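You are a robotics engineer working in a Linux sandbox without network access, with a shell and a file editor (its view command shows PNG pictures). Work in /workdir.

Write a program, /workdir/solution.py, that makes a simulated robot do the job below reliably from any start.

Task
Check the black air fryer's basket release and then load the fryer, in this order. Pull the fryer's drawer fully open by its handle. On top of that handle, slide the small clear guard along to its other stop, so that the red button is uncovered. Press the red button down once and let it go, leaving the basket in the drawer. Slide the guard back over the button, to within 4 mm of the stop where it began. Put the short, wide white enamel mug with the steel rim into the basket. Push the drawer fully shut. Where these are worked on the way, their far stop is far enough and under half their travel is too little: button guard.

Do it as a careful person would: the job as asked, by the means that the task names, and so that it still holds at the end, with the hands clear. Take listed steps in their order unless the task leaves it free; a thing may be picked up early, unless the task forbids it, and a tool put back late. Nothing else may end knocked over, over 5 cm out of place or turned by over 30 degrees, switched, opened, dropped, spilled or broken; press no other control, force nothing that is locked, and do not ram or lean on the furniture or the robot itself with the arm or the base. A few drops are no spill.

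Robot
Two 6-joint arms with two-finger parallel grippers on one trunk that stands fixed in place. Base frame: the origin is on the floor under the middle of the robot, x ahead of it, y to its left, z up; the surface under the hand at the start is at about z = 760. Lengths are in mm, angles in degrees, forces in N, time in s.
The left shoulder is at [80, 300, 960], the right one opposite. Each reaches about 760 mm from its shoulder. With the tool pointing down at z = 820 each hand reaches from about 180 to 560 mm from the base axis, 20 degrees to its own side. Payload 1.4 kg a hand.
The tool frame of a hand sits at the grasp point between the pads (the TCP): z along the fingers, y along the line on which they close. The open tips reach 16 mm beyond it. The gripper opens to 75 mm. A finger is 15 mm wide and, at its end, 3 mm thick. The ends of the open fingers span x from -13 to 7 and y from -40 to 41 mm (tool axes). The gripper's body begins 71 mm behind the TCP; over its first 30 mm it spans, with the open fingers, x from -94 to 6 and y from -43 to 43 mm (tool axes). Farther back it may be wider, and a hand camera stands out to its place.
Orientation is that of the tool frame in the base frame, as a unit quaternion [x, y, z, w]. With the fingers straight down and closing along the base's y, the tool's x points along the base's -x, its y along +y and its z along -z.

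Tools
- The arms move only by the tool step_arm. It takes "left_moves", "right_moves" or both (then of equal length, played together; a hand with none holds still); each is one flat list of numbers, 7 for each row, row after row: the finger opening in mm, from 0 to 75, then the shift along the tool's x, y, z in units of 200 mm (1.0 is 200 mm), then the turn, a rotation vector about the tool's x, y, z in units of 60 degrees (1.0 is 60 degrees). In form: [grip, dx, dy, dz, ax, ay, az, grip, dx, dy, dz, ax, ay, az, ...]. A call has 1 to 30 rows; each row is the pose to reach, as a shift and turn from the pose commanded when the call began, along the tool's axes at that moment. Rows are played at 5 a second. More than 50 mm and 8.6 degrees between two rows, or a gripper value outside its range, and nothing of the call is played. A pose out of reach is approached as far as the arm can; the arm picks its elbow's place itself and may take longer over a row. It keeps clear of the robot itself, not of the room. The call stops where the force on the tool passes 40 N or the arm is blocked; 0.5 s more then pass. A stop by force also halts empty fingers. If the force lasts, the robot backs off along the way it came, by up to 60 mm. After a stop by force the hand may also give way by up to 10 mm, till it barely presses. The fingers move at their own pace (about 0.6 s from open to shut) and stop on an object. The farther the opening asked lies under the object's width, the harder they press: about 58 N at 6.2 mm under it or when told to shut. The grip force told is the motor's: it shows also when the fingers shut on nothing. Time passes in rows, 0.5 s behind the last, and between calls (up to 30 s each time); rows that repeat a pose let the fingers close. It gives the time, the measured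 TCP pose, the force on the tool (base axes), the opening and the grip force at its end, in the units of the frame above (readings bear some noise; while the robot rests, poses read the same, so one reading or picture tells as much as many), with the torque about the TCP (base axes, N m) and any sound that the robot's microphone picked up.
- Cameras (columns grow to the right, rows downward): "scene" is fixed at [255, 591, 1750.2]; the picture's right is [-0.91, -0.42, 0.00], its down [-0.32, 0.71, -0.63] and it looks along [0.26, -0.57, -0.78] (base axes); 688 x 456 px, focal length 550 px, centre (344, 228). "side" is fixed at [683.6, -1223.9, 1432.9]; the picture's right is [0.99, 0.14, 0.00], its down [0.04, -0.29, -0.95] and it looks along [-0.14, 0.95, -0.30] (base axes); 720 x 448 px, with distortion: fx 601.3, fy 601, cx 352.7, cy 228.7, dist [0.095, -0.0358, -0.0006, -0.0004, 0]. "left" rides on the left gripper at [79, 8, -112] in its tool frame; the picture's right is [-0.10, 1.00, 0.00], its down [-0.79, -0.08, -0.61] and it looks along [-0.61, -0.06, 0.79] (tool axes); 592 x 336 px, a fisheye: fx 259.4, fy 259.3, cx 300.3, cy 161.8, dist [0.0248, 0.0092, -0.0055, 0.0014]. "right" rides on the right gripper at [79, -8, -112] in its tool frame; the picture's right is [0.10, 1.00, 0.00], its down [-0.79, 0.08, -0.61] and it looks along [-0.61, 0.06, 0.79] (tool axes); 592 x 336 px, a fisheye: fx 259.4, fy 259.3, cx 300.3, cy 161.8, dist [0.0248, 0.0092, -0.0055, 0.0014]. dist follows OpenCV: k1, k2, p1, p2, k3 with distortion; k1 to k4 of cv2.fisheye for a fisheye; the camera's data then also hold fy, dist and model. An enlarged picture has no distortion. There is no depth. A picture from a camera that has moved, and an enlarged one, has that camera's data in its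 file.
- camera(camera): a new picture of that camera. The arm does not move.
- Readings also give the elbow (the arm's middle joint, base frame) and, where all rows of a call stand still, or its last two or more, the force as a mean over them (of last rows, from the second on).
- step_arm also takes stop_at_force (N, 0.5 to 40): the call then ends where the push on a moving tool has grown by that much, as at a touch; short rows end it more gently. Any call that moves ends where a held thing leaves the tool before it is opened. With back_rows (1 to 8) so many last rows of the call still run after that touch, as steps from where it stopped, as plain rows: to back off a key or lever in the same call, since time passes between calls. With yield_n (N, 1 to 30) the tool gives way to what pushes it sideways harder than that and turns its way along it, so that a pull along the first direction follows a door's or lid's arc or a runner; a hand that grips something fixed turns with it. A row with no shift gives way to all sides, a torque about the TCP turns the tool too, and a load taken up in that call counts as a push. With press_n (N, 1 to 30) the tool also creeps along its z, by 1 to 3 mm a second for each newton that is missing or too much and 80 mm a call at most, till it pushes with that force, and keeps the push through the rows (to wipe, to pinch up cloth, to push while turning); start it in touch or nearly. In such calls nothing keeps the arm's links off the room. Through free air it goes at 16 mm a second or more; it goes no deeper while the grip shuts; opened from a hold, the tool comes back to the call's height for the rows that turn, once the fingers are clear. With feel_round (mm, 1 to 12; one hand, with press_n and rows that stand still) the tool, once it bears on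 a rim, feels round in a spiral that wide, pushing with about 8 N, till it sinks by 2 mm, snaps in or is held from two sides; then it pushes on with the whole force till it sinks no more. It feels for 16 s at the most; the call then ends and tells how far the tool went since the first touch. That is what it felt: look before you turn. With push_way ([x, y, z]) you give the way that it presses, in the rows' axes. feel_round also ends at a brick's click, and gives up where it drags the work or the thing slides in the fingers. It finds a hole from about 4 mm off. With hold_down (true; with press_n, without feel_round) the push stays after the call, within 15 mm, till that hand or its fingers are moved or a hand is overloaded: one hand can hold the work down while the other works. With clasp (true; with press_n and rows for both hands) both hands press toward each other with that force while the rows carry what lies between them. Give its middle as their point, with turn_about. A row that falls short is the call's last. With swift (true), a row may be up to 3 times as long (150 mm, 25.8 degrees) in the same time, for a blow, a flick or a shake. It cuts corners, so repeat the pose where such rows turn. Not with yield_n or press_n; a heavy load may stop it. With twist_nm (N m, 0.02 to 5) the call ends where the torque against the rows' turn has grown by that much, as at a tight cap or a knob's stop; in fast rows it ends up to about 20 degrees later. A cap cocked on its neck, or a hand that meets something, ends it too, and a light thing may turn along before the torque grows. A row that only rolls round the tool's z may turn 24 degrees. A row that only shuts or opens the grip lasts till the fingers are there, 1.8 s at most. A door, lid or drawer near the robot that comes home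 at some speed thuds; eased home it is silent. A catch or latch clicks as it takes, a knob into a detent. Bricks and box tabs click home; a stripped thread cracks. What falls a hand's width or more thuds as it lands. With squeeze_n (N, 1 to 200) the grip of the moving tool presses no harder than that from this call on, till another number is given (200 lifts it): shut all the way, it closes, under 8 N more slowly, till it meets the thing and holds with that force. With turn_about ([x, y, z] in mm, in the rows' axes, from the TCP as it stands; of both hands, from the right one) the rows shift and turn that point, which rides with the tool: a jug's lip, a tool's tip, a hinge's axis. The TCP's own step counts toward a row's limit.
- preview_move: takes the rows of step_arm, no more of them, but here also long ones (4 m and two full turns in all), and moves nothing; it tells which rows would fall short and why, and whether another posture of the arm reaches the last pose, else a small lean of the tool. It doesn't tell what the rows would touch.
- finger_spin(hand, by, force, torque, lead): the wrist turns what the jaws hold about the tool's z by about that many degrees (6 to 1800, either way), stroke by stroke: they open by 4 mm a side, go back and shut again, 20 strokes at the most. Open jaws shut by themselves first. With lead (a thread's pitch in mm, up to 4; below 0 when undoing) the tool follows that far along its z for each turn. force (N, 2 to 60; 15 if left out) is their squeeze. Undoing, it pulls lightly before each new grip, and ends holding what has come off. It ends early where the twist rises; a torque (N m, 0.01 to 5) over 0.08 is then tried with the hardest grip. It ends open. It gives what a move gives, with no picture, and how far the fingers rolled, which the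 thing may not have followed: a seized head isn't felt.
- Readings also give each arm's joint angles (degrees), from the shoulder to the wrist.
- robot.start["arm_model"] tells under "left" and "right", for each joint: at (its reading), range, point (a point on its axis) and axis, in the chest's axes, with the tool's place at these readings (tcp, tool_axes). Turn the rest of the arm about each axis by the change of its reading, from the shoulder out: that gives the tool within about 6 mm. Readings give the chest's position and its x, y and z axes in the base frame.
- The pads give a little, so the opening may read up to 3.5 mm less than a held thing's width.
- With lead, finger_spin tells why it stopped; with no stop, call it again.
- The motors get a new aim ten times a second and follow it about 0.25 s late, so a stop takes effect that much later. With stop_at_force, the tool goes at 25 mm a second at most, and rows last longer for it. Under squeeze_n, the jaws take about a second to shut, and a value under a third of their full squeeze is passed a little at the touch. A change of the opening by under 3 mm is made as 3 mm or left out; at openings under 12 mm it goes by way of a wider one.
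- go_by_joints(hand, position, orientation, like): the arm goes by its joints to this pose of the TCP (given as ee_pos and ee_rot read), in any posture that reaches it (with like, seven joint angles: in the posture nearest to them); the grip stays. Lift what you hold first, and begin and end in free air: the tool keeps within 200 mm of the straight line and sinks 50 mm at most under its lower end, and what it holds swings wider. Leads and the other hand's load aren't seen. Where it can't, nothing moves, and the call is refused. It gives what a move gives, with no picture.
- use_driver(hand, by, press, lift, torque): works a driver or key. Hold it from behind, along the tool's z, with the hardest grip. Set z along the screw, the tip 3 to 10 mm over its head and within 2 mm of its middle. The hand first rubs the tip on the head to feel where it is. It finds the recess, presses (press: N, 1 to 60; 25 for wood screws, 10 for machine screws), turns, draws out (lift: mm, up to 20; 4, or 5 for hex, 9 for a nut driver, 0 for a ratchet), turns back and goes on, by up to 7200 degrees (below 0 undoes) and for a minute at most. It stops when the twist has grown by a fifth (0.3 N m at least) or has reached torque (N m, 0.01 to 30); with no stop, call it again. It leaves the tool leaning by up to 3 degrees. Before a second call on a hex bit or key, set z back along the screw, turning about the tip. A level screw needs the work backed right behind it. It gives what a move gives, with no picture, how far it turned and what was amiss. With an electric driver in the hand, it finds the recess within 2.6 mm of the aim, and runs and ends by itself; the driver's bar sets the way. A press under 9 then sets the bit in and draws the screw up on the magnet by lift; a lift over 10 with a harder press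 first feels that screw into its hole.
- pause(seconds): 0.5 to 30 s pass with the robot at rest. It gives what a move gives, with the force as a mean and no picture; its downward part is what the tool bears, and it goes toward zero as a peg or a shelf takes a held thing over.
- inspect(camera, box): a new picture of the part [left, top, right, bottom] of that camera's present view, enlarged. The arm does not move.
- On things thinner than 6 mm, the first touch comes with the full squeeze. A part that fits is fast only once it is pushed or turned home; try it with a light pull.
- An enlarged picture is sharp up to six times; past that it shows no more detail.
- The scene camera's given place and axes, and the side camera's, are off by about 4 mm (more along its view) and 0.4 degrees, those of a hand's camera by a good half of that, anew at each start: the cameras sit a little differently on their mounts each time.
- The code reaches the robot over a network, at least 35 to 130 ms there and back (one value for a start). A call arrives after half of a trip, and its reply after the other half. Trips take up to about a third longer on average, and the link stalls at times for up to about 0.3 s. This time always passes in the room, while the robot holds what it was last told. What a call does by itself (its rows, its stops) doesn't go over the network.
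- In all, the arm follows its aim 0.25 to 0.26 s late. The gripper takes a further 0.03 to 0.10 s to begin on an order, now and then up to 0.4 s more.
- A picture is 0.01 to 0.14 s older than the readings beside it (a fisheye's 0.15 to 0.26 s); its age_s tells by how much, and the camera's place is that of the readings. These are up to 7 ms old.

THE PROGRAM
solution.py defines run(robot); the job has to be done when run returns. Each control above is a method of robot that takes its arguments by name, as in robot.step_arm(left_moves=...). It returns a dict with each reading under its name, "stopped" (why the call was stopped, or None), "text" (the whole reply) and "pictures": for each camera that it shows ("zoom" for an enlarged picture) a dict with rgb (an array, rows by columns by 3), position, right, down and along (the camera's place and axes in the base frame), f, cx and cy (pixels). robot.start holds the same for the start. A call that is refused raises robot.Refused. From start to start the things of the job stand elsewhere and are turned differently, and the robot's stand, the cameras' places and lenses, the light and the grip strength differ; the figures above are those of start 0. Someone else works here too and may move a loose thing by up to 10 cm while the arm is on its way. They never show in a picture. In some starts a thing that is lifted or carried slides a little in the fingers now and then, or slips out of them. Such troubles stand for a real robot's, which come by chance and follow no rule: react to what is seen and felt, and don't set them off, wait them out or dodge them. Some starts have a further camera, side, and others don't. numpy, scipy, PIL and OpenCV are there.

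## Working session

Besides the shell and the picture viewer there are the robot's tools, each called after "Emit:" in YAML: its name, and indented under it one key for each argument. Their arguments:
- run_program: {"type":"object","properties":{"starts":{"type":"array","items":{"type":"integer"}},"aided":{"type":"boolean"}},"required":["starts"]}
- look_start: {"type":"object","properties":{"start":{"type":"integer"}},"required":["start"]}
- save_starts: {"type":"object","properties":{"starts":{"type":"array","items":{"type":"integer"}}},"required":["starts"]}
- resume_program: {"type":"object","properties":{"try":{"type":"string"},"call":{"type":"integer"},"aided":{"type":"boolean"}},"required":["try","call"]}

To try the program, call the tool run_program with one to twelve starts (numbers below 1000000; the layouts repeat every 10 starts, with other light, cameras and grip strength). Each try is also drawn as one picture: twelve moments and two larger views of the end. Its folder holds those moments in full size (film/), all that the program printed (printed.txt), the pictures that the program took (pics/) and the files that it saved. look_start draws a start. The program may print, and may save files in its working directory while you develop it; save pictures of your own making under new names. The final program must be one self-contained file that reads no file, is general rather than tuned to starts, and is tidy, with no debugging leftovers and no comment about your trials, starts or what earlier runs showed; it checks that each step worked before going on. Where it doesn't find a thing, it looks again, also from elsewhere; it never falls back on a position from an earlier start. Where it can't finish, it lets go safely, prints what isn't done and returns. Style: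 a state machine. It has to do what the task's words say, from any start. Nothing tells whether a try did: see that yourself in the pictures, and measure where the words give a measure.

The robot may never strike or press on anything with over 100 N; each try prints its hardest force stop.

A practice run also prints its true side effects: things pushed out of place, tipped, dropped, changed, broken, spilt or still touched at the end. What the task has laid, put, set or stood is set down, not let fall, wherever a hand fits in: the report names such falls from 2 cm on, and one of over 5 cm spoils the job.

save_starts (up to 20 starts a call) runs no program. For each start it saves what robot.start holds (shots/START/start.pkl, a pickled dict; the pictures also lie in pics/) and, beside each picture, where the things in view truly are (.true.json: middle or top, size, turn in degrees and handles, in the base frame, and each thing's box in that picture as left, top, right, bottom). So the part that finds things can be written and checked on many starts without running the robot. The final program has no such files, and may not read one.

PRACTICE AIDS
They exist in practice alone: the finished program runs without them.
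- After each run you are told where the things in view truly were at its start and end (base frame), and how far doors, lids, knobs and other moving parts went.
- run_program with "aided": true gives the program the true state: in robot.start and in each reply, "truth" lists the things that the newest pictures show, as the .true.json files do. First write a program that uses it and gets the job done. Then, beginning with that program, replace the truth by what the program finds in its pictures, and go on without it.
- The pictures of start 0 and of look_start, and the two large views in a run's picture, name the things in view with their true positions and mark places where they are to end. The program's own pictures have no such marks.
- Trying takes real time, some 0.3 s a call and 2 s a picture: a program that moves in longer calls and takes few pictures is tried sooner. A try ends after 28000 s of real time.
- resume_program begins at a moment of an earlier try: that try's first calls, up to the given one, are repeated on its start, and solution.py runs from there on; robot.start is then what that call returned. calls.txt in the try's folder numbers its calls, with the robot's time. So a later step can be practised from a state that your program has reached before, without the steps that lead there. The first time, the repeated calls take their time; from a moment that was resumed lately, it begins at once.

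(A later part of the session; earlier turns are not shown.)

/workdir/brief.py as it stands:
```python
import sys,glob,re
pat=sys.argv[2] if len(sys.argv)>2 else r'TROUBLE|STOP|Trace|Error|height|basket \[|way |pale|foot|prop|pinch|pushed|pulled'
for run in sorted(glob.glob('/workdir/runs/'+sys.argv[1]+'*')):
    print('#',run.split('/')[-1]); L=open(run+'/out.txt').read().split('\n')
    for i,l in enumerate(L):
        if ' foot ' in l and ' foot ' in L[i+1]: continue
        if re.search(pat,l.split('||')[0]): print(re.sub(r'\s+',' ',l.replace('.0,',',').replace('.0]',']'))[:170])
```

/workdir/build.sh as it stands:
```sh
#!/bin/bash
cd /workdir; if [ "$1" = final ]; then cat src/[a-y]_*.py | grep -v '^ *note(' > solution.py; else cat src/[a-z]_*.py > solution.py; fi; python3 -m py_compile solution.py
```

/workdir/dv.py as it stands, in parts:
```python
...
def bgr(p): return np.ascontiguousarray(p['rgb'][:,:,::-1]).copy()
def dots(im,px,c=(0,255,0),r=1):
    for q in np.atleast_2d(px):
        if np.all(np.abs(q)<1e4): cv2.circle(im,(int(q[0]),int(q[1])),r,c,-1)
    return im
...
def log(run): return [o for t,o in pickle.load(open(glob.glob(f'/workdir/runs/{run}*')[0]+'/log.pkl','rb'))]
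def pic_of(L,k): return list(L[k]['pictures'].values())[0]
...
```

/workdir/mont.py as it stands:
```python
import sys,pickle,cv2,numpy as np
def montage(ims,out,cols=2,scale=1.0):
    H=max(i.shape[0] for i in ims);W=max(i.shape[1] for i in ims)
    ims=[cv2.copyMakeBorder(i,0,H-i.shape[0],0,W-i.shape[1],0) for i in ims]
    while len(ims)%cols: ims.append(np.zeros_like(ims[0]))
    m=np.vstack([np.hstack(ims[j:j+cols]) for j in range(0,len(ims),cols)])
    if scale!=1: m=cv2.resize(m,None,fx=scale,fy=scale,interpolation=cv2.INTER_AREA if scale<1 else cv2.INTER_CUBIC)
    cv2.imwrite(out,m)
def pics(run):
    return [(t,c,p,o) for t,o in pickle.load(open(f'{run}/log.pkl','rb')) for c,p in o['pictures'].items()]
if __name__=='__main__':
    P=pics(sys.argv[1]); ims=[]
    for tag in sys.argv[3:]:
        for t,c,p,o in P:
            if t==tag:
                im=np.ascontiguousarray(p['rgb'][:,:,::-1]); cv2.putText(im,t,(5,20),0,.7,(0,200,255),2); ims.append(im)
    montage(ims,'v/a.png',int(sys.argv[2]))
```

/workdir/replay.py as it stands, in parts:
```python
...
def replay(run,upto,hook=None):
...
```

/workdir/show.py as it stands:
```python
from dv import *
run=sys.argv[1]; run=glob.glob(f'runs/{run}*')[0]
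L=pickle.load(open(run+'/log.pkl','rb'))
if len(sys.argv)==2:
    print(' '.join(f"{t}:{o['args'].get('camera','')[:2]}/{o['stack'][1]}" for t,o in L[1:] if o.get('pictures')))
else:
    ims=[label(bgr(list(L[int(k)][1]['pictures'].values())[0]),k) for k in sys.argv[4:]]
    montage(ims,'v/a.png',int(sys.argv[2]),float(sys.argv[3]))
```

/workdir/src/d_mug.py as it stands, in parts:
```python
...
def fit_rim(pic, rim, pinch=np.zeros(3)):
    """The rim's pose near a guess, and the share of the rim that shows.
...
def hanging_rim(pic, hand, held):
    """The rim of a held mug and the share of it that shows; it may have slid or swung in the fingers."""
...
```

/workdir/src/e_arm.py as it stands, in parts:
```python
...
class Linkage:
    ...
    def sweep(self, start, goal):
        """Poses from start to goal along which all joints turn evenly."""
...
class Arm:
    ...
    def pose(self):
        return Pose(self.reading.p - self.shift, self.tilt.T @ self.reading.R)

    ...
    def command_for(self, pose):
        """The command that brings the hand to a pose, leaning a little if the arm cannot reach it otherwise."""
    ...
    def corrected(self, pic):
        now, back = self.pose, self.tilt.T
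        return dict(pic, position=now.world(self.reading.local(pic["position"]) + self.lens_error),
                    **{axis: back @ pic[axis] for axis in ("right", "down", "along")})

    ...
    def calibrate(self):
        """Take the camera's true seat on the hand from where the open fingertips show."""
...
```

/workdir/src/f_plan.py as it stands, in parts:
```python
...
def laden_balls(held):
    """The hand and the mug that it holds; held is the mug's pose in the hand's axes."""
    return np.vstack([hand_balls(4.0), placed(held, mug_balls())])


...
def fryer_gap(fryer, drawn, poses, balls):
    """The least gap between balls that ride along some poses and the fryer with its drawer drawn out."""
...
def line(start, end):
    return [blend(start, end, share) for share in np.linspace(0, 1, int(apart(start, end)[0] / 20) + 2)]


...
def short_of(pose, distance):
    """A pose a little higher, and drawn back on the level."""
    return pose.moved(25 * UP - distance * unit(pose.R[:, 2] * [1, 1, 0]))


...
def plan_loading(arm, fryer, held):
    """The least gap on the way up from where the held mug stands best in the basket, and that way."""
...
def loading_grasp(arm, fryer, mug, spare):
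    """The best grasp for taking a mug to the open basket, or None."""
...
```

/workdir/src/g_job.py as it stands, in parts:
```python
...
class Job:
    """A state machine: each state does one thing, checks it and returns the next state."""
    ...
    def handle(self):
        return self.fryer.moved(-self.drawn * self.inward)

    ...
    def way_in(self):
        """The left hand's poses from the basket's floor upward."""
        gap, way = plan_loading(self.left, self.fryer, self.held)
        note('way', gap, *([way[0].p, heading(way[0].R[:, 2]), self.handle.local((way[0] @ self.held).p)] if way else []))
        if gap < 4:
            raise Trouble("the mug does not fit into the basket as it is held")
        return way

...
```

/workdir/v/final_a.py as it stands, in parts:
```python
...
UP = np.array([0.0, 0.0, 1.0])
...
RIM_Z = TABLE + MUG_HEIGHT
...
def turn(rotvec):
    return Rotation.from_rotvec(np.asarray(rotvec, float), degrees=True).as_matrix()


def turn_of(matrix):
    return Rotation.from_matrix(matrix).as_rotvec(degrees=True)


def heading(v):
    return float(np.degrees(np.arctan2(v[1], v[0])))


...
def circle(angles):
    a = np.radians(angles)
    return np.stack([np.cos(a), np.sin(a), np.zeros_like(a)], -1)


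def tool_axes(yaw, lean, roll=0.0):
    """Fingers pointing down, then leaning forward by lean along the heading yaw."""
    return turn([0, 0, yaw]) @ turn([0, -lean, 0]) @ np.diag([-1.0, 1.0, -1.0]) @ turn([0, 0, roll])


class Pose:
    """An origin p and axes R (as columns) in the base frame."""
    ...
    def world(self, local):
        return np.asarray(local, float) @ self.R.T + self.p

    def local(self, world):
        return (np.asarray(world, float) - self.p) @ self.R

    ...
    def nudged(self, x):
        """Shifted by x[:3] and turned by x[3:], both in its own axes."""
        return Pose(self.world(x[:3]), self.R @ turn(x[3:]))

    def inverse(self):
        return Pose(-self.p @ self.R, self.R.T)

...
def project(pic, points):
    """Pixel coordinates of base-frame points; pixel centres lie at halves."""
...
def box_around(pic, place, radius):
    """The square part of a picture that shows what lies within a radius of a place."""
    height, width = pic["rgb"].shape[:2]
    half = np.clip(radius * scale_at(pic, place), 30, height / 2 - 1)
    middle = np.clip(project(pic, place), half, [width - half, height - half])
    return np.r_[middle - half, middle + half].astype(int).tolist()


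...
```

View /workdir/v/a.png

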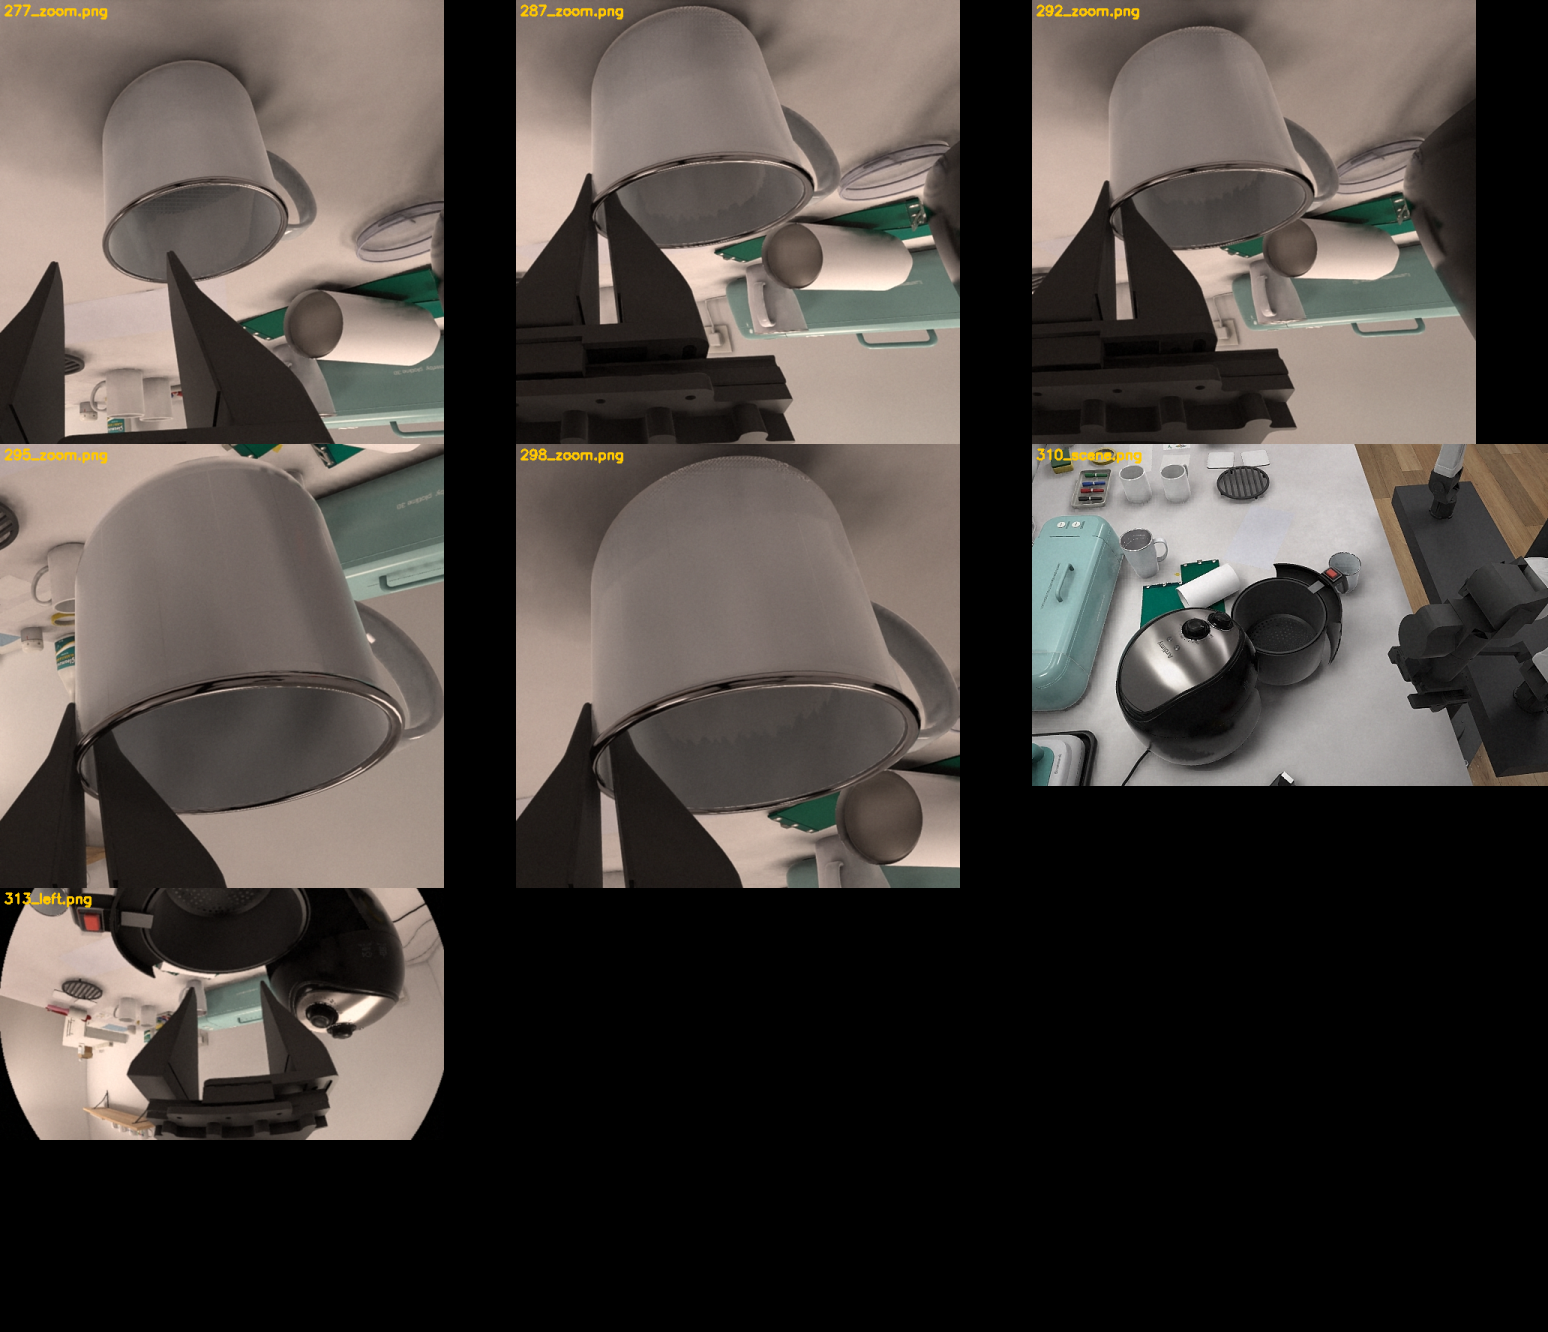

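```bash
cd /workdir
./build.sh; grep -h " pale " runs/02*/out.txt | sed 's/||.*//' | awk '{printf "%s ",$3}'; echo; grep -h " way " runs/02*/out.txt | awk '{printf "%s ",$3}'; echo;  grep -h " carry " runs/02*/out.txt | awk '{printf "%s ",$3}'
```

```text
3076.00 2088.00 2268.00 2148.00 2816.00 2164.00 2612.00 2500.00 0.00 0.00 0.00 0.00 2160.00 0.00 2232.00 2828.00 0.00 2920.00 4380.00 3520.00 3052.00 2020.00 2904.00 2160.00 2552.00 2660.00 592.00 2940.00 
there there 14.29 14.25 19.47 18.39 13.23 13.15 19.07 18.04 13.37 10.62 18.79 18.79 13.86 13.58 14.60 14.07 20.26 16.32 19.02 20.65 12.79 12.39 14.03 16.03 11.05 11.23 10.41 12.43 12.92 15.95 15.88 14.13 14.15 15.36 15.13 13.95 14.31 20.22 19.72 14.83 13.08 
31.22 28.08 40.07 39.09 34.36 36.05 20.01 36.54 42.10 32.87 36.72 28.06 37.24 39.27 35.97 40.56 19.31 35.29 37.74 37.93 18.45 
```

Emit:
run_program:
  starts: [42021,64043]
  aided: true

```text
start 42021: the program ran to its end; ended at 399 s after 361 calls; force stops 0; side effects: none; picture: runs/025_start42021/film.png
truly, at the start (base frame, mm): air fryer drawer middle [696.0, 165.0, 864.0], slid to 0.0 (shut 0.0, open 235.0); button guard middle [628.0, 118.0, 956.0], slid to 0.0 (shut 0.0, open 22.0); basket release button middle [629.0, 119.0, 950.0], slid to -0.0 (shut 0.0, open 5.0); enamel mug middle [459.0, -97.0, 799.0], turned 42.0 degrees; butcher paper sheet middle [590.0, -366.0, 760.0], its own corners [[572.0, -217.0, 760.0], [470.0, -456.0, 761.0], [609.0, -515.0, 761.0], [710.0, -276.0, 760.0]], 100% lying open; tape dispenser middle [634.0, 438.0, 801.0], turned 43.0 degrees; narrow heat tape roll middle [645.0, 453.0, 824.0], turned 43.0 degrees; tape drum middle [647.0, 450.0, 825.0], turned to -0.0 degrees (shut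 0.0, open 360.0); tumbler lid middle [592.0, -62.0, 768.0], turned -70.0 degrees; oven glove middle [342.0, 621.0, 774.0], turned -86.0 degrees; seam tape middle [725.0, -185.0, 806.0], turned -55.0 degrees; air fryer timer dial middle [683.0, 156.0, 1045.0], turned to 0.0 degrees (shut 0.0, open 300.0); steel tumbler middle [739.0, -131.0, 802.0], turned -63.0 degrees; air fryer middle [763.0, 212.0, 912.0], turned -145.0 degrees; tumbler transfer paper middle [745.0, -133.0, 806.0], its own corners [[684.0, -183.0, 838.0], [700.0, -201.0, 806.0], [831.0, -128.0, 812.0], [813.0, -106.0, 839.0]], 30% lying open; air fryer temperature dial middle [727.0, 185.0, 1066.0], turned to 0.0 degrees (shut 0.0, open 240.0)
truly, at the end (base frame, mm): air fryer drawer middle [696.0, 165.0, 864.0], slid to 0.0 (shut 0.0, open 235.0); button guard middle [628.0, 118.0, 956.0], slid to 0.0 (shut 0.0, open 22.0); basket release button middle [629.0, 118.0, 950.0], slid to -0.0 (shut 0.0, open 5.0); enamel mug middle [770.0, 226.0, 847.0], turned 55.0 degrees; air fryer basket top [760.0, 210.0, 807.0], turned -145.0 degrees; oven glove middle [342.0, 621.0, 774.0], turned -86.0 degrees; tape drum middle [647.0, 450.0, 825.0], turned to -0.0 degrees (shut 0.0, open 360.0); air fryer timer dial middle [683.0, 156.0, 1045.0], turned to 0.0 degrees (shut 0.0, open 300.0); basket catch middle [670.0, 147.0, 941.0], slid to -0.0 (shut 0.0, open 12.0); tape dispenser middle [634.0, 438.0, 801.0], turned 43.0 degrees; air fryer temperature dial middle [727.0, 185.0, 1066.0], turned to 0.0 degrees (shut 0.0, open 240.0)
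truly, parts that move: air fryer drawer slides from 0 (shut) to 235 (open) mm: 0 at the start, 0 to 235 on the way, 0 at the end; button guard slides from 0 (shut) to 22 (open) mm: 0 at the start, 0 to 22 on the way, 0 at the end; basket release button slides from 0 (shut) to 5 (open) mm: -0 at the start, -0 to 5 on the way, -0 at the end; tape drum turns from 0 (shut) to 360 (open) degrees: -0 at the start, -0 to -0 on the way, -0 at the end; air fryer timer dial turns from 0 (shut) to 300 (open) degrees: 0 at the start, 0 to 0 on the way, 0 at the end; air fryer temperature dial turns from 0 (shut) to 240 (open) degrees: 0 at the start, 0 to 0 on the way, 0 at the end; green silicone wrap hasp turns from 0 (shut) to -80 (open) degrees: 128 at the start, 128 to 128 on the way, 128 at the end; basket catch slides from 0 (shut) to 12 (open) mm: -0 at the start, -0 to 12.3 on the way, -0 at the end

start 64043: the program ran to its end; ended at 325 s after 280 calls; force stops 0; side effects: none; picture: runs/025_start64043/film.png
truly, at the start (base frame, mm): air fryer drawer middle [646.0, 165.0, 864.0], slid to 0.0 (shut 0.0, open 235.0); button guard middle [578.0, 118.0, 956.0], slid to 0.0 (shut 0.0, open 22.0); basket release button middle [579.0, 119.0, 950.0], slid to -0.0 (shut 0.0, open 5.0); enamel mug middle [331.0, -221.0, 799.0], turned 35.0 degrees; butcher paper sheet middle [540.0, -366.0, 760.0], its own corners [[522.0, -217.0, 760.0], [420.0, -456.0, 761.0], [559.0, -515.0, 761.0], [660.0, -276.0, 760.0]], 100% lying open; tape dispenser middle [584.0, 438.0, 801.0], turned 43.0 degrees; tape drum middle [597.0, 450.0, 825.0], turned to -0.0 degrees (shut 0.0, open 360.0); narrow heat tape roll middle [595.0, 453.0, 824.0], turned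 43.0 degrees; tumbler lid middle [542.0, -62.0, 768.0], turned -70.0 degrees; seam tape middle [675.0, -185.0, 806.0], turned -55.0 degrees; air fryer timer dial middle [633.0, 156.0, 1045.0], turned to 0.0 degrees (shut 0.0, open 300.0); fryer basket middle [710.0, 210.0, 866.0], turned -145.0 degrees; steel tumbler middle [689.0, -131.0, 802.0], turned -63.0 degrees; air fryer middle [713.0, 212.0, 912.0], turned -145.0 degrees; tumbler transfer paper middle [695.0, -133.0, 806.0], its own corners [[634.0, -183.0, 838.0], [650.0, -201.0, 806.0], [781.0, -128.0, 812.0], [763.0, -106.0, 839.0]], 30% lying open; green silicone wrap hook bar middle [725.0, -266.0, 764.0], turned 95.0 degrees
truly, at the end (base frame, mm): air fryer drawer middle [646.0, 165.0, 864.0], slid to 0.0 (shut 0.0, open 235.0); button guard middle [578.0, 118.0, 956.0], slid to 0.0 (shut 0.0, open 22.0); basket release button middle [579.0, 118.0, 950.0], slid to -0.0 (shut 0.0, open 5.0); enamel mug middle [726.0, 228.0, 847.0], turned 43.0 degrees; air fryer basket top [710.0, 210.0, 807.0], turned -145.0 degrees; air fryer timer dial middle [633.0, 156.0, 1045.0], turned to 0.0 degrees (shut 0.0, open 300.0); tape drum middle [597.0, 450.0, 825.0], turned to -0.0 degrees (shut 0.0, open 360.0); narrow heat tape roll middle [595.0, 453.0, 824.0], turned 43.0 degrees; basket catch middle [620.0, 147.0, 941.0], slid to -0.0 (shut 0.0, open 12.0); tape dispenser middle [584.0, 438.0, 801.0], turned 43.0 degrees; air fryer temperature dial middle [677.0, 185.0, 1066.0], turned to 0.0 degrees (shut 0.0, open 240.0); oven glove middle [292.0, 621.0, 774.0], turned -86.0 degrees; butcher paper sheet middle [540.0, -366.0, 760.0], its own corners [[522.0, -217.0, 760.0], [420.0, -456.0, 761.0], [559.0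, -515.0, 761.0], [660.0, -276.0, 760.0]], 100% lying open; air fryer middle [712.0, 212.0, 912.0], turned -145.0 degrees; trivet middle [580.0, -620.0, 769.0], turned -85.0 degrees; fryer basket middle [710.0, 210.0, 866.0], turned -145.0 degrees
truly, parts that move: air fryer drawer slides from 0 (shut) to 235 (open) mm: 0 at the start, 0 to 235 on the way, 0 at the end; button guard slides from 0 (shut) to 22 (open) mm: 0 at the start, 0 to 22 on the way, 0 at the end; basket release button slides from 0 (shut) to 5 (open) mm: -0 at the start, -0 to 5 on the way, -0 at the end; tape drum turns from 0 (shut) to 360 (open) degrees: -0 at the start, -0 to -0 on the way, -0 at the end; air fryer timer dial turns from 0 (shut) to 300 (open) degrees: 0 at the start, 0 to 0 on the way, 0 at the end; air fryer temperature dial turns from 0 (shut) to 240 (open) degrees: 0 at the start, 0 to 0 on the way, 0 at the end; green silicone wrap hasp turns from 0 (shut) to -80 (open) degrees: 128 at the start, 128 to 128 on the way, 128 at the end; basket catch slides from 0 (shut) to 12 (open) mm: -0 at the start, -0 to 12.5 on the way, -0 at the end
```

```bash
cd /workdir && python3 brief.py 025 '== (take|load|check|put|rec)|TROUBLE|STOP|take|held|height|way|carry|pale|rim left|basket' | cut -c1-170; cat trace.py
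```

```text
# 025_start42021
 32 held [ 4.2 -1.1 -1.3] [1.2 0.5 0. ] 0.53 5.10 [ -5.8 39.3 -10. ]
 32 height -1.96
 35 held [ 0.5 -0.1 -0.4] [ 0.6 -0.2 0. ] 0.58 5.10 [-6.2 39.2 -9.6] || 0.0 0.0 -0.0 [629, 119, 950] [[459, -100, 814], 1]
 37 held [-0.3 0. -0.6] [ 0.3 -0. 0. ] 0.56 5.10 [-5.9 39.2 -9. ] || 0.0 0.0 -0.0 [629, 119, 950] [[378, -145, 812], 2]
250 held [ 1.5 -3.1 -2.9] [-1.4 -0.9 -0. ] 0.48 5.10 [-4.7 39.3 -8.5]
250 height -2.40
253 held [ 0.2 -0.5 -1.1] [1. 0.3 0. ] 0.47 5.10 [-5.1 39.3 -7.4] || 232.6 0.0 -0.0 [439, -15, 950] [[363, -78, 815], 1]
255 held [-0.2 0.4 -0.6] [ 0.3 0. -0. ] 0.51 5.10 [-4.6 39.3 -6.9] || 232.6 0.0 -0.0 [439, -15, 950] [[322, -130, 812], 1]
269 == take_mug
275 rim left 0.82 [-0.5 25.4 -3.9] [0.6 1.3 0. ] 0.84
275 take [ 312. -115.4 836.5] [ 278.4 -135.8 824.5] -58.74
280 rim left 0.72 [ 1.9 1.6 -1.8] [ 0.7 1.3 -0. ] 0.71
284 held [ 0.3 2.3 -1.4] [-0.2 -0.5 0. ] 0.47 4.20 [ -1.9 39.3 -10.7]
284 height -0.56
286 == load_mug || 232.6 0.0 -0.0 [439, -15, 950] [[322, -121, 815], 1]
287 held [-0.1 -1.3 -1.1] [-0.8 -0. -0. ] 0.51 4.20 [-2.7 39.3 -9.2]
289 held [-0.2 -0.9 -0.4] [ 0.3 -0.6 0. ] 0.45 4.20 [-3.4 39.3 -8.5] || 232.6 0.0 -0.0 [439, -15, 950] [[320, -121, 1044], 13]
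289 way 12.69 [531.4 66.6 873.2] -61.39 [163. 8. -73.5]
289 carry 29.61 8.36
291 held [ 0.2 1.2 -0.6] [-0.8 0.5 -0. ] 0.49 4.20 [-2.1 39.3 -8.4] || 232.6 0.0 -0.0 [439, -15, 950] [[544, 138, 1048], 21]
292 basket [ 0.3 1.7 -12.7] [-0. 2.6 -0. ] 0.36
292 way 10.25 [532.7 64.7 873.5] -55.36 [162.9 10.7 -73.6]
320 held [0.1 0.3 0.4] [-0.1 -0. -0. ] 0.56 4.20 [-2. 39.3 -8.9] || 232.6 0.0 -0.0 [439, -15, 950] [[577, 96, 871], 6]
327 == check_basket || 232.6 0.0 -0.0 [439, -15, 950] [[579, 93, 847], 0]
329 pale 2428.00
# 025_start64043
188 == take_mug
194 rim left 0.78 [-1.8 9.3 0.8] [-2.7 3.7 -0. ] 0.84
194 take [ 305.9 -212.1 836.5] [ 270.5 -229.1 824.5] -64.33
200 rim left 0.81 [-0.1 -2.4 -1.7] [0.7 0.7 0. ] 0.81
208 held [0.5 2. 3.2] [-3.5 0.1 0. ] 0.46 4.80 [ -5.4 39.3 -14.4]
208 height 0.78
210 == load_mug || 232.0 0.0 -0.0 [389, -15, 950] [[330, -212, 818], 2]
211 held [-0.9 -3.3 -1.6] [-0.9 0.6 -0. ] 0.49 4.80 [ -7.8 39.3 -11.5]
213 held [0.9 3.5 0.3] [ 2.2 -0.6 0. ] 0.48 4.80 [ -4.6 39.3 -13.2] || 232.0 0.0 -0.0 [389, -15, 950] [[325, -215, 1043], 19]
213 way 10.55 [486.1 66.6 867.8] -66.75 [167. 4. -73.5]
213 carry 17.08 5.23
215 held [-0.1 -0.6 0.1] [-0.6 0.5 -0. ] 0.57 4.80 [ -5.2 39.3 -13. ] || 232.0 0.0 -0.0 [389, -15, 950] [[515, 132, 1049], 10]
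216 basket [ 5. 11.3 -12.1] [ 1.6 -0.5 -0. ] 0.34
216 way 10.46 [485.8 67.5 867.5] -66.15 [167. 4. -73.5]
237 held [-0.3 -1. -0.8] [-0.9 -0.3 -0. ] 0.50 4.80 [ -5.8 39.3 -11.9] || 232.0 0.0 -0.0 [389, -15, 950] [[536, 93, 877], 4]
245 == check_basket || 232.0 0.0 -0.0 [389, -15, 950] [[536, 95, 847], 0]
247 pale 2992.00
from dv import *
run,hand,a,b=sys.argv[1],sys.argv[2],int(sys.argv[3]),int(sys.argv[4]); L=log(run); T={}
for k,o in enumerate(L):
    t=o.get('truth') or []; T.update({x['name']:x for x in (t if isinstance(t,list) else t['things'])})
    if a<=k<=b and hand+'_ee_pos' in o:
        m=T['enamel mug']
        print(k,'/'.join(o['stack'][2:5])[:30],o[hand+'_ee_pos'],o[hand+'_ft_force'],o[hand+'_width'],'dr',T['air fryer drawer']['now'],T['basket release button']['centre'][2],m['centre'],m['tilt'],m['yaw'],np.round(o[hand+'_joint angles']).astype(int)[[0,1,3,4,5,6]] if len(sys.argv)>5 else '')
```

```bash
cd /workdir && cat replay.py; cat t_plan2.py
```

```text
"""replay(run, upto): run the program on logged replies; returns job when call `upto` has been answered and the next one is asked (or stop_in function returns)."""
from dv import *
import dv
exec(open('/workdir/src/z_dev.py').read().split('_run=run')[0], dv.__dict__)
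from dv import things,truemug,fmt
class Halt(BaseException): pass
class Fake:
    class Refused(Exception): pass
    def __init__(s,L,upto): s.L=L; s.k=0; s.start=L[0]; s.upto=upto
    def __getattr__(s,n):
        def g(**k):
            s.k+=1
            if s.k>s.upto or s.k>=len(s.L): raise Halt
            o=s.L[s.k]
            if set(k)!=set(o['args']): print('diverged at',s.k,n,list(k),list(o['args'])); raise Halt
            dv.LOG.append(0); dv.LAST.setdefault('T',{}).update(things(o))
            return o
        return g
def replay(run,upto,hook=None):
    L=log(run); r=Fake(L,upto); box={}
    dv.LOG[:]=[0]; dv.OUT[:]=[]; dv.LAST.clear()
    init=dv.Job.__init__
    def i2(self,robot): init(self,robot); box['job']=self
    dv.Job.__init__=i2
    try: dv.run(r)
    except Halt: pass
    finally: dv.Job.__init__=init
    return box['job'],L
from dv import *
class R: pass
r=R(); r.start=pickle.load(open('shots/0/start.pkl','rb')); J=Job(r)
rng=np.random.default_rng(int(sys.argv[1]))
for n in range(int(sys.argv[2])):
    i=rng.integers(10)
    F=Pose(np.r_[BTN[i],955],F35); drawn=235*(n%3>0)
    while 1:
        mug=Pose([rng.uniform(205,250),rng.uniform(-320,-80),RIM_Z],turn([0,0,rng.uniform(0,360)]))
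        if fryer_gap(F,drawn,[mug],mug_balls())>3 and (mug.world([70,0,0])[0]>165): break
    t=time.time(); gr=loading_grasp(J.left,F,mug,8); t1=time.time()-t
    s=f'{i} {drawn} {mug.p[:2].round()} {heading(mug.R[:,0]):.0f} inway {in_the_way(F,mug,0)} grasp {gr and round(heading(gr.R[:,2]))} {t1:.1f}s'
    if gr is None or (in_the_way(F,mug,0) and not drawn):
        t=time.time(); pl=plan_move(J.right,J.left,F,drawn,mug,lambda p:float(p[:,0].min()<min(225,mug.p[0]-1)))
        s+=f' | move {pl and (mug.p+pl[1].p-pl[0].p)[:2].round()} {pl and round(heading(pl[0].R[:,2]))} {time.time()-t:.1f}s'
    print(s,flush=True)
```

```bash
cd /workdir && cat > t_carry.py <<'EOF'
from replay import *
J,L=replay('025_start64043',212)
left=J.left; way=J.way_in(); view=short_of(way[-1],55); B=laden_balls(J.held)
print('tilt',turn_of(left.tilt),'shift',left.shift,'droop',left.droop)
lean=lambda P:np.degrees(np.arccos(-P.R[2,2]))
print('way',[(w.p.round().tolist(),round(lean(w))) for w in way])
for P in line(left.pose,view):
    g=[fryer_gap(J.fryer,235,[P],B[i:i+1]) for i in range(len(B))]; i=np.argmin(g)
    print(P.p,round(lean(P)),round(min(g),1),B[i],J.handle.local(P.world(B[i,:3])))
print('sweep')
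for C in left.linkage.sweep(left.command,left.command_for(view)):
    P=Pose(C.p-left.shift-left.droop*UP,left.tilt.T@C.R)
    g=[fryer_gap(J.fryer,235,[P],B[i:i+1]) for i in range(len(B))]; i=np.argmin(g)
    print(P.p,round(lean(P)),round(min(g),1),B[i],J.handle.local(P.world(B[i,:3])))
EOF
python3 t_carry.py
```

```text
tilt [-2.    4.37 -0.05] shift [ 0.    0.   13.56] droop 5.230308161685173
way [([486.0, 67.0, 868.0], 26), ([486.0, 67.0, 893.0], 26), ([486.0, 67.0, 918.0], 26), ([486.0, 67.0, 943.0], 26), ([486.0, 67.0, 968.0], 26), ([485.0, 68.0, 993.0], 30), ([485.0, 70.0, 1018.0], 34), ([484.0, 71.0, 1043.0], 38)]
[ 271.8  -220.   1061.74] 45 100.4 [48.91 65.53 39.52  5.5 ] [-146.82 -103.26   44.41]
[ 281.31 -202.91 1062.04] 45 87.8 [48.91 65.53 39.52  5.5 ] [-129.13  -94.58   44.72]
[ 290.83 -185.82 1062.34] 45 81.1 [48.91 65.53 39.52  5.5 ] [-111.43  -85.91   45.03]
[ 300.34 -168.73 1062.63] 44 68.2 [57.51 49.51 35.48  5.5 ] [-108.04  -65.72   42.22]
[ 309.86 -151.64 1062.93] 44 59.4 [57.51 49.51 35.48  5.5 ] [-90.32 -57.    42.6 ]
[ 319.37 -134.55 1063.22] 43 49.6 [48.91 65.53 39.52  5.5 ] [-58.34 -59.9   45.98]
[ 328.89 -117.46 1063.52] 43 43.5 [57.51 49.51 35.48  5.5 ] [-54.87 -39.56  43.37]
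[ 338.4  -100.37 1063.82] 43 34.3 [57.51 49.51 35.48  5.5 ] [-37.14 -30.84  43.76]
[ 347.91  -83.28 1064.11] 42 31.7 [57.51 49.51 35.48  5.5 ] [-19.42 -22.12  44.15]
[ 357.43  -66.19 1064.41] 42 31.9 [57.77 30.87 35.5   5.5 ] [-20.    -9.92  44.37]
[ 366.94  -49.1  1064.71] 42 32.3 [57.77 30.87 35.5   5.5 ] [-2.26 -1.16 44.78]
[ 376.46  -32.01 1065.  ] 41 32.7 [57.77 30.87 35.5   5.5 ] [15.47  7.59 45.19]
[ 385.97  -14.92 1065.3 ] 41 34.7 [57.77 30.87 35.5   5.5 ] [33.2  16.34 45.6 ]
[ 395.49    2.17 1065.59] 40 37.3 [49.61 14.63 39.58  5.5 ] [33.34 19.41 48.25]
[ 405.     19.26 1065.89] 40 43.0 [35.22  5.12 46.62  5.5 ] [38.82 14.68 52.53]
[ 414.52   36.35 1066.19] 40 50.5 [49.61 14.63 39.58  5.5 ] [68.78 36.95 48.99]
[ 424.03   53.44 1066.48] 39 52.6 [49.61 14.63 39.58  5.5 ] [86.51 45.72 49.36]
[ 433.54   70.53 1066.78] 39 55.6 [49.61 14.63 39.58  5.5 ] [104.23  54.49  49.73]
[ 443.06   87.62 1067.07] 39 45.3 [ 27.76 101.59  17.27   7.  ] [206.81  43.15  80.66]
[ 452.57  104.71 1067.37] 38 30.7 [ 27.76 101.59  17.27   7.  ] [224.48  51.55  80.96]
[ 462.09  121.8  1067.67] 38 17.1 [ 27.76 101.59  17.27   7.  ] [242.14  59.95  81.26]
sweep
[ 277.35 -217.05 1065.21] 47 99.5 [48.91 65.53 39.52  5.5 ] [-140.41 -106.31   48.26]
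[ 290.58 -206.23 1064.3 ] 46 91.9 [57.51 49.51 35.48  5.5 ] [-136.94  -93.06   44.26]
[ 310.89 -188.11 1063.  ] 45 82.7 [57.51 49.51 35.48  5.5 ] [-108.86  -88.85   43.93]
[ 335.89 -162.88 1061.6 ] 43 65.0 [57.51 49.51 35.48  5.5 ] [-72.78 -81.28  43.64]
[ 362.79 -131.25 1060.4 ] 42 51.7 [57.77 30.87 35.5   5.5 ] [-49.88 -66.05  42.3 ]
[ 388.82  -94.59 1059.66] 40 39.9 [57.77 30.87 35.5   5.5 ] [ -6.82 -49.64  42.28]
[ 411.74  -54.98 1059.56] 38 32.4 [57.77 30.87 35.5   5.5 ] [ 34.97 -29.29  42.62]
[ 430.14  -14.88 1060.14] 37 39.5 [35.22  5.12 46.62  5.5 ] [ 42.73 -25.51  47.  ]
[ 443.59   23.17 1061.33] 37 51.9 [35.22  5.12 46.62  5.5 ] [75.15 -1.72 48.09]
[ 452.48   56.92 1062.91] 37 49.9 [ 27.76 101.59  17.27   7.  ] [197.56  13.03  79.41]
[ 457.73   84.63 1064.62] 37 32.7 [ 27.76 101.59  17.27   7.  ] [217.56  32.41  79.93]
[ 460.46  105.1  1066.13] 37 22.9 [ 27.76 101.59  17.27   7.  ] [231.38  47.39  80.52]
[ 461.65  117.62 1067.18] 38 18.4 [ 27.76 101.59  17.27   7.  ] [239.43  56.82  80.99]
[ 461.97  121.83 1067.55] 38 17.2 [ 27.76 101.59  17.27   7.  ] [242.07  60.04  81.17]
```

```bash
cd /workdir && cat > t_mc.py <<'EOF'
from dv import *
class R: pass
r=R(); r.start=pickle.load(open('shots/1/start.pkl','rb')); J=Job(r); left=J.left
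rng=np.random.default_rng(int(sys.argv[1]))
for n in range(int(sys.argv[2])):
    F=Pose(np.r_[629+rng.normal()*4,119+rng.normal()*4,955],turn([0,0,35+rng.normal()]))
    mug=Pose([372+rng.normal()*6,-147+rng.normal()*6,RIM_Z],turn([0,0,39+rng.normal()*6]))
    left.tilt=turn(rng.normal(size=3)*[3,3,1]); left.shift=np.r_[rng.normal(size=2)*9,rng.uniform(5,25)]
    g=loading_grasp(left,F,mug,0)
    if g is None: print('none'); continue
    held=g.inverse()@mug; g0=plan_loading(left,F,held)[0]
    left.shift[:2]=0
    g1=plan_loading(left,F,held)[0]
    h2=Pose([rng.normal()*2,0,rng.normal()*2+2],turn([0,rng.normal()*2,0]))@held
    g2=plan_loading(left,F,h2)[0]
    print(f'{heading(g.R[:,2]):.0f} lean {np.degrees(np.arccos(-g.R[2,2])):.0f} side {held.p[1]:.0f} handle {heading(held.R[:,0]):.0f} gaps {g0:.1f} {g1:.1f} {g2:.1f} tilt',turn_of(left.tilt).round(),flush=True)
EOF
(python3 t_mc.py 1 20 > /tmp/m1.txt & python3 t_mc.py 2 20 > /tmp/m2.txt; wait); cat /tmp/m1.txt /tmp/m2.txt
```

```text
-55 lean 22 side 39 handle 83 gaps 11.2 11.2 11.3 tilt [-2.  2.  0.]
-56 lean 22 side 39 handle 86 gaps 11.2 8.7 10.2 tilt [-1.  4.  1.]
-54 lean 22 side 39 handle 84 gaps 11.2 11.2 11.2 tilt [-2. -5.  0.]
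-54 lean 28 side 39 handle 85 gaps 10.2 10.2 10.3 tilt [-2.  2. -1.]
-36 lean 22 side 39 handle 107 gaps 12.6 12.0 12.4 tilt [ 1.  2. -2.]
-35 lean 22 side 39 handle 100 gaps 12.2 12.2 12.6 tilt [ 1. -5. -1.]
-55 lean 22 side 39 handle 99 gaps 12.0 12.0 11.9 tilt [-0.  0. -1.]
-54 lean 22 side 39 handle 91 gaps 11.2 11.2 11.0 tilt [ 0. -1.  1.]
-34 lean 22 side 39 handle 112 gaps 12.4 12.4 13.2 tilt [-4.  2. -1.]
-55 lean 28 side 39 handle 92 gaps 10.4 10.4 11.4 tilt [ 4. -0. -0.]
-56 lean 22 side 39 handle 77 gaps 10.6 10.6 10.6 tilt [-4.  0. -2.]
-35 lean 22 side 39 handle 105 gaps 12.4 12.4 11.7 tilt [ 0. -0.  0.]
-53 lean 22 side 39 handle 94 gaps 11.3 11.3 10.8 tilt [-2.  0. -2.]
-55 lean 28 side 39 handle 77 gaps 10.3 10.3 10.6 tilt [ 6. -3.  0.]
-35 lean 22 side 39 handle 111 gaps 12.8 12.8 13.5 tilt [-1. -1. -0.]
-56 lean 22 side 39 handle 83 gaps 11.3 11.3 12.4 tilt [ 1. -1. -2.]
-35 lean 22 side 39 handle 108 gaps 12.7 12.7 12.3 tilt [-5.  2. -0.]
-55 lean 22 side 39 handle 91 gaps 11.3 11.3 13.1 tilt [ 2. -5. -1.]
-54 lean 28 side 39 handle 91 gaps 10.4 10.4 11.0 tilt [ 3. -0. -2.]
-56 lean 22 side 39 handle 90 gaps 11.2 11.2 12.7 tilt [3. 0. 1.]
-36 lean 22 side 39 handle 98 gaps 12.0 12.0 11.7 tilt [-1.  2.  0.]
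-35 lean 22 side 39 handle 100 gaps 12.1 12.1 12.3 tilt [1. 1. 0.]
-55 lean 22 side 39 handle 85 gaps 10.8 8.5 9.9 tilt [-1.  3. -1.]
none
-55 lean 28 side 39 handle 88 gaps 10.2 10.2 10.9 tilt [-0.  2. -1.]
-56 lean 22 side 39 handle 75 gaps 10.6 10.6 11.9 tilt [ 1.  1. -0.]
-55 lean 22 side 39 handle 86 gaps 11.1 11.1 11.2 tilt [-3. -1.  0.]
-54 lean 22 side 39 handle 90 gaps 11.3 11.3 12.4 tilt [ 6. -3.  1.]
-55 lean 28 side 39 handle 87 gaps 10.2 10.2 10.0 tilt [ 2.  2. -1.]
-35 lean 22 side 39 handle 106 gaps 12.7 12.7 13.1 tilt [ 2. -3. -1.]
-36 lean 22 side 39 handle 109 gaps 12.6 12.6 13.0 tilt [-1.  0. -0.]
-55 lean 28 side 39 handle 81 gaps 10.4 10.4 11.5 tilt [ 2.  1. -1.]
-55 lean 22 side 39 handle 91 gaps 11.5 11.5 11.1 tilt [ 0. -1.  2.]
-54 lean 22 side 39 handle 93 gaps 11.5 11.5 13.8 tilt [ 4. -6.  1.]
-55 lean 22 side 39 handle 88 gaps 11.5 11.5 11.9 tilt [2. 1. 0.]
-55 lean 28 side 39 handle 96 gaps 10.5 10.5 11.4 tilt [ 3. -2. -0.]
-56 lean 28 side 39 handle 94 gaps 10.6 10.6 9.1 tilt [2. 0. 0.]
-56 lean 28 side 39 handle 93 gaps 10.5 10.5 10.7 tilt [ 6.  3. -1.]
-56 lean 22 side 39 handle 89 gaps 11.2 11.2 11.9 tilt [-1.  0.  2.]
-37 lean 22 side 39 handle 106 gaps 12.7 12.7 13.1 tilt [-6. -3. -1.]
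```

```bash
cd /workdir && python3 show.py 025_start42021 4 0.6 283 286 288 290; for k in 277 287 292 295 298; do cat runs/024_start42021/pics/${k}_zoom.json | tr -d '\n '; echo; done
```

```text
{"position":[236.2,-78.7,941.2],"right":[0.6336,0.7733,0.0225],"down":[0.3345,-0.3,0.8933],"along":[0.6976,-0.5584,-0.4488],"f":471.4,"cx":144.8,"cy":404.7,"age_s":0.205}
{"position":[256.0,-96.3,896.0],"right":[0.6391,0.768,0.0425],"down":[0.3225,-0.3177,0.8917],"along":[0.6982,-0.5562,-0.4508],"f":405.5,"cx":104.7,"cy":284.2,"age_s":0.21}
{"position":[256.2,-96.1,911.8],"right":[0.6402,0.767,0.0453],"down":[0.3297,-0.3273,0.8856],"along":[0.6939,-0.5519,-0.4624],"f":374.3,"cx":106.2,"cy":289.8,"age_s":0.222}
{"position":[217.4,-69.0,1118.7],"right":[0.62,0.7806,0.0801],"down":[-0.0274,-0.0805,0.9963],"along":[0.7841,-0.6198,-0.0285],"f":599.7,"cx":106.1,"cy":423.8,"age_s":0.201}
{"position":[254.5,-95.1,911.9],"right":[0.6366,0.7699,0.0443],"down":[0.3398,-0.3317,0.8801],"along":[0.6923,-0.5453,-0.4727],"f":599.7,"cx":106.1,"cy":423.8,"age_s":0.204}
```

View /workdir/v/a.png

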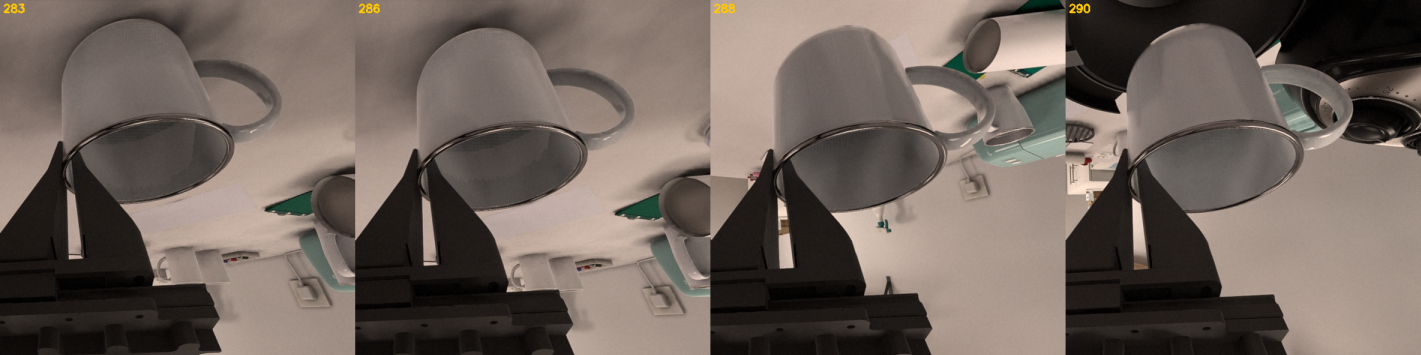

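Emit:
save_starts:
  starts: [42021]

```text
shots/42021: start.pkl, pics/000_scene.true.json, pics/000_right.true.json, pics/000_left.true.json, pics/000_side.true.json
```

```bash
cd /workdir && mv shots/42021 v/shot42021 && cat > t_42021.py <<'EOF'
from dv import *
import dv
dv.note=lambda *a:None
class R: pass
r=R(); r.start=pickle.load(open('v/shot42021/start.pkl','rb')); J=Job(r); left=J.left
def load(k):
    d=json.load(open(f'runs/024_start42021/pics/{k:03d}_zoom.json')); d={a:(np.array(b) if isinstance(b,list) else b) for a,b in d.items()}
    d['rgb']=cv2.imread(f'runs/024_start42021/pics/{k:03d}_zoom.png')[:,:,::-1]; return d
def at(k):
    p=load(k); A=np.array([p[a] for a in('right','down','along')]).T; B=np.array([left.lens[a] for a in('right','down','along')]).T
    Rm=turn(turn_of(A@np.linalg.inv(B))); left.reading=Pose(p['position']-Rm@left.lens['position'],Rm); return p
r.inspect=lambda **k:{'pictures':{'zoom':load(1)}}
left.calibrate(); print('lens',left.lens_error)
held=Pose([0,0,-12],np.eye(3))
p=at(287); print(left.pose.p,heading(left.pose.R[:,2]),np.degrees(np.arccos(-left.pose.R[2,2])))
G=Pose(np.zeros(3),tool_axes(0,22)); held=G.inverse()@Pose(G.R[:,1]*39.3+12*UP,turn([0,0,70]))
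ims=[]
for k in (287,292,295,298):
    p=left.corrected(at(k)); hand=left.pose
    for slid, swung in product((0, -8, -16), (0, -14, 14, -28, 28)):
        guess = hand @ Pose(np.zeros(3), turn([0, swung, 0])) @ held.nudged([0, 0, slid, 0, 0, 0])
        f,s=fit_rim(p,guess,hand.R[:,1]); print(f'{s:.2f}',end=' ')
    rim,share=hanging_rim(p,hand,held); print('\n',k,share,hand.local(rim.p),turn_of((hand@held).R.T@rim.R))
    ims.append(dots(bgr(p),project(p,rim.world(40*circle(np.arange(0,360,6.))))))
    if share>0.3: held=hand.inverse()@rim
    print('box',box_around(left.lens,held.p,70))
montage(ims,'v/a.png',4,0.6)
EOF
python3 t_42021.py
```

```text
lens [-1.38 -0.68  2.44]
[ 350.76 -169.8   819.4 ] -34.6097254735106 25.602620575427387
0.45 0.43 0.47 0.15 0.27 0.46 0.30 0.50 0.07 0.32 0.18 0.16 0.29 0.10 0.48 
 287 0.49782714 [ -1.41  39.26 -14.1 ] [ 5.81  0.73 -0.26]
box [243, 25, 520, 303]
0.48 0.49 0.40 0.25 0.20 0.46 0.25 0.46 0.24 0.22 0.11 0.24 0.48 0.16 0.39 
 292 0.4840678 [ -0.83  39.22 -13.6 ] [ 0.87 -0.39  0.01]
box [243, 24, 520, 301]
0.59 0.38 0.61 0.20 0.27 0.60 0.31 0.58 0.18 0.22 0.11 0.30 0.28 0.18 0.29 
 295 0.58746684 [-4.69 39.19 -8.55] [-0.88 -0.95  0.  ]
box [246, 30, 511, 295]
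0.50 0.48 0.55 0.18 0.14 0.50 0.29 0.55 0.25 0.18 0.11 0.30 0.44 0.23 0.50 
 298 0.50332123 [ -0.8   39.16 -13.26] [ 1.05  0.14 -0.01]
box [243, 23, 520, 300]
```

```bash
cd /workdir && cat >> t_42021.py <<'EOF'
rng=np.random.default_rng(0); H0=held; ims=[]
for n in range(12):
    held=Pose(rng.normal(size=3)*[4,1,4],turn(rng.normal(size=3)*[3,4,0]))@H0; s=''
    for k in (287,292,295):
        p=left.corrected(at(k)); hand=left.pose
        rim,share=hanging_rim(p,hand,held)
        if share>0.3: held=hand.inverse()@rim
        s+=f' | {share:.2f} {held.p.round()} {turn_of(H0.R.T@held.R)[:2].round()}'
        if np.linalg.norm(held.p-H0.p)>12: ims.append(dots(bgr(p),project(p,rim.world(40*circle(np.arange(0,360,6.)))),r=2))
    print(s)
if ims: montage(ims[:4],'v/a.png',4,0.6)
EOF
python3 t_42021.py | tail -12; python3 - <<'EOF'
from dv import *
L=log('025_start42021')
for k in (283,286,288,290,319): p=pic_of(L,k); print(L[k]['args'],p['f'],p['cx'],p['cy'],p['rgb'].shape)
EOF
```

```text
 | 0.61 [ -1.  39. -14.] [-0. -0.] | 0.52 [ -0.  39. -14.] [ 0. -0.] | 0.59 [-5. 39. -9.] [-1. -0.]
 | 0.57 [ -1.  39. -14.] [ 1. -2.] | 0.50 [ -1.  39. -14.] [ 1. -1.] | 0.63 [-5. 39. -8.] [-1. -1.]
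 | 0.59 [ -1.  39. -14.] [ 1. -1.] | 0.50 [ -0.  39. -14.] [ 1. -1.] | 0.62 [-5. 39. -8.] [-1. -1.]
 | 0.46 [ -3.  41. -13.] [-2.  2.] | 0.45 [ -3.  41. -12.] [-1.  2.] | 0.54 [-6. 41. -7.] [-2.  0.]
 | 0.62 [ -0.  39. -14.] [ 1. -1.] | 0.53 [ -0.  39. -15.] [ 1. -1.] | 0.60 [-4. 39. -9.] [-1. -0.]
 | 0.61 [ -1.  39. -14.] [-1.  0.] | 0.51 [ -1.  39. -14.] [0. 0.] | 0.57 [-5. 39. -8.] [-1. -0.]
 | 0.46 [ -2.  40. -14.] [-2.  2.] | 0.50 [ -2.  40. -14.] [-0.  3.] | 0.55 [-5. 40. -9.] [-2.  1.]
 | 0.63 [ -1.  40. -13.] [ 0. -1.] | 0.54 [ -1.  40. -13.] [ 1. -1.] | 0.60 [-5. 40. -7.] [-1. -1.]
 | 0.58 [ -1.  40. -13.] [ 1. -2.] | 0.52 [ -1.  40. -13.] [ 1. -1.] | 0.64 [-5. 40. -7.] [-1. -1.]
 | 0.54 [ -2.  40. -13.] [-1.  0.] | 0.56 [ -1.  40. -13.] [0. 1.] | 0.59 [-5. 40. -8.] [-1. -0.]
 | 0.59 [  1.  38. -16.] [ 1. -0.] | 0.50 [  1.  38. -16.] [1. 0.] | 0.58 [ -3.  38. -11.] [-1.  0.]
 | 0.45 [ -0.  39. -14.] [ 2. -3.] | 0.52 [-5. 39. -8.] [ 0. -3.] | 0.62 [-5. 39. -8.] [-0. -1.]
{'camera': 'left', 'box': [245, 30, 514, 300]} 396.9 107.4 287.0 (592, 592, 3)
{'camera': 'left', 'box': [244, 25, 516, 296]} 392.7 107.2 299.4 (592, 592, 3)
{'camera': 'left', 'box': [245, 26, 513, 294]} 401.9 107.8 300.9 (592, 592, 3)
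{'camera': 'left', 'box': [246, 27, 512, 293]} 406.8 106.7 300.8 (592, 592, 3)
{'camera': 'left', 'box': [245, 24, 513, 292]} 401.7 107.0 306.4 (592, 592, 3)
```

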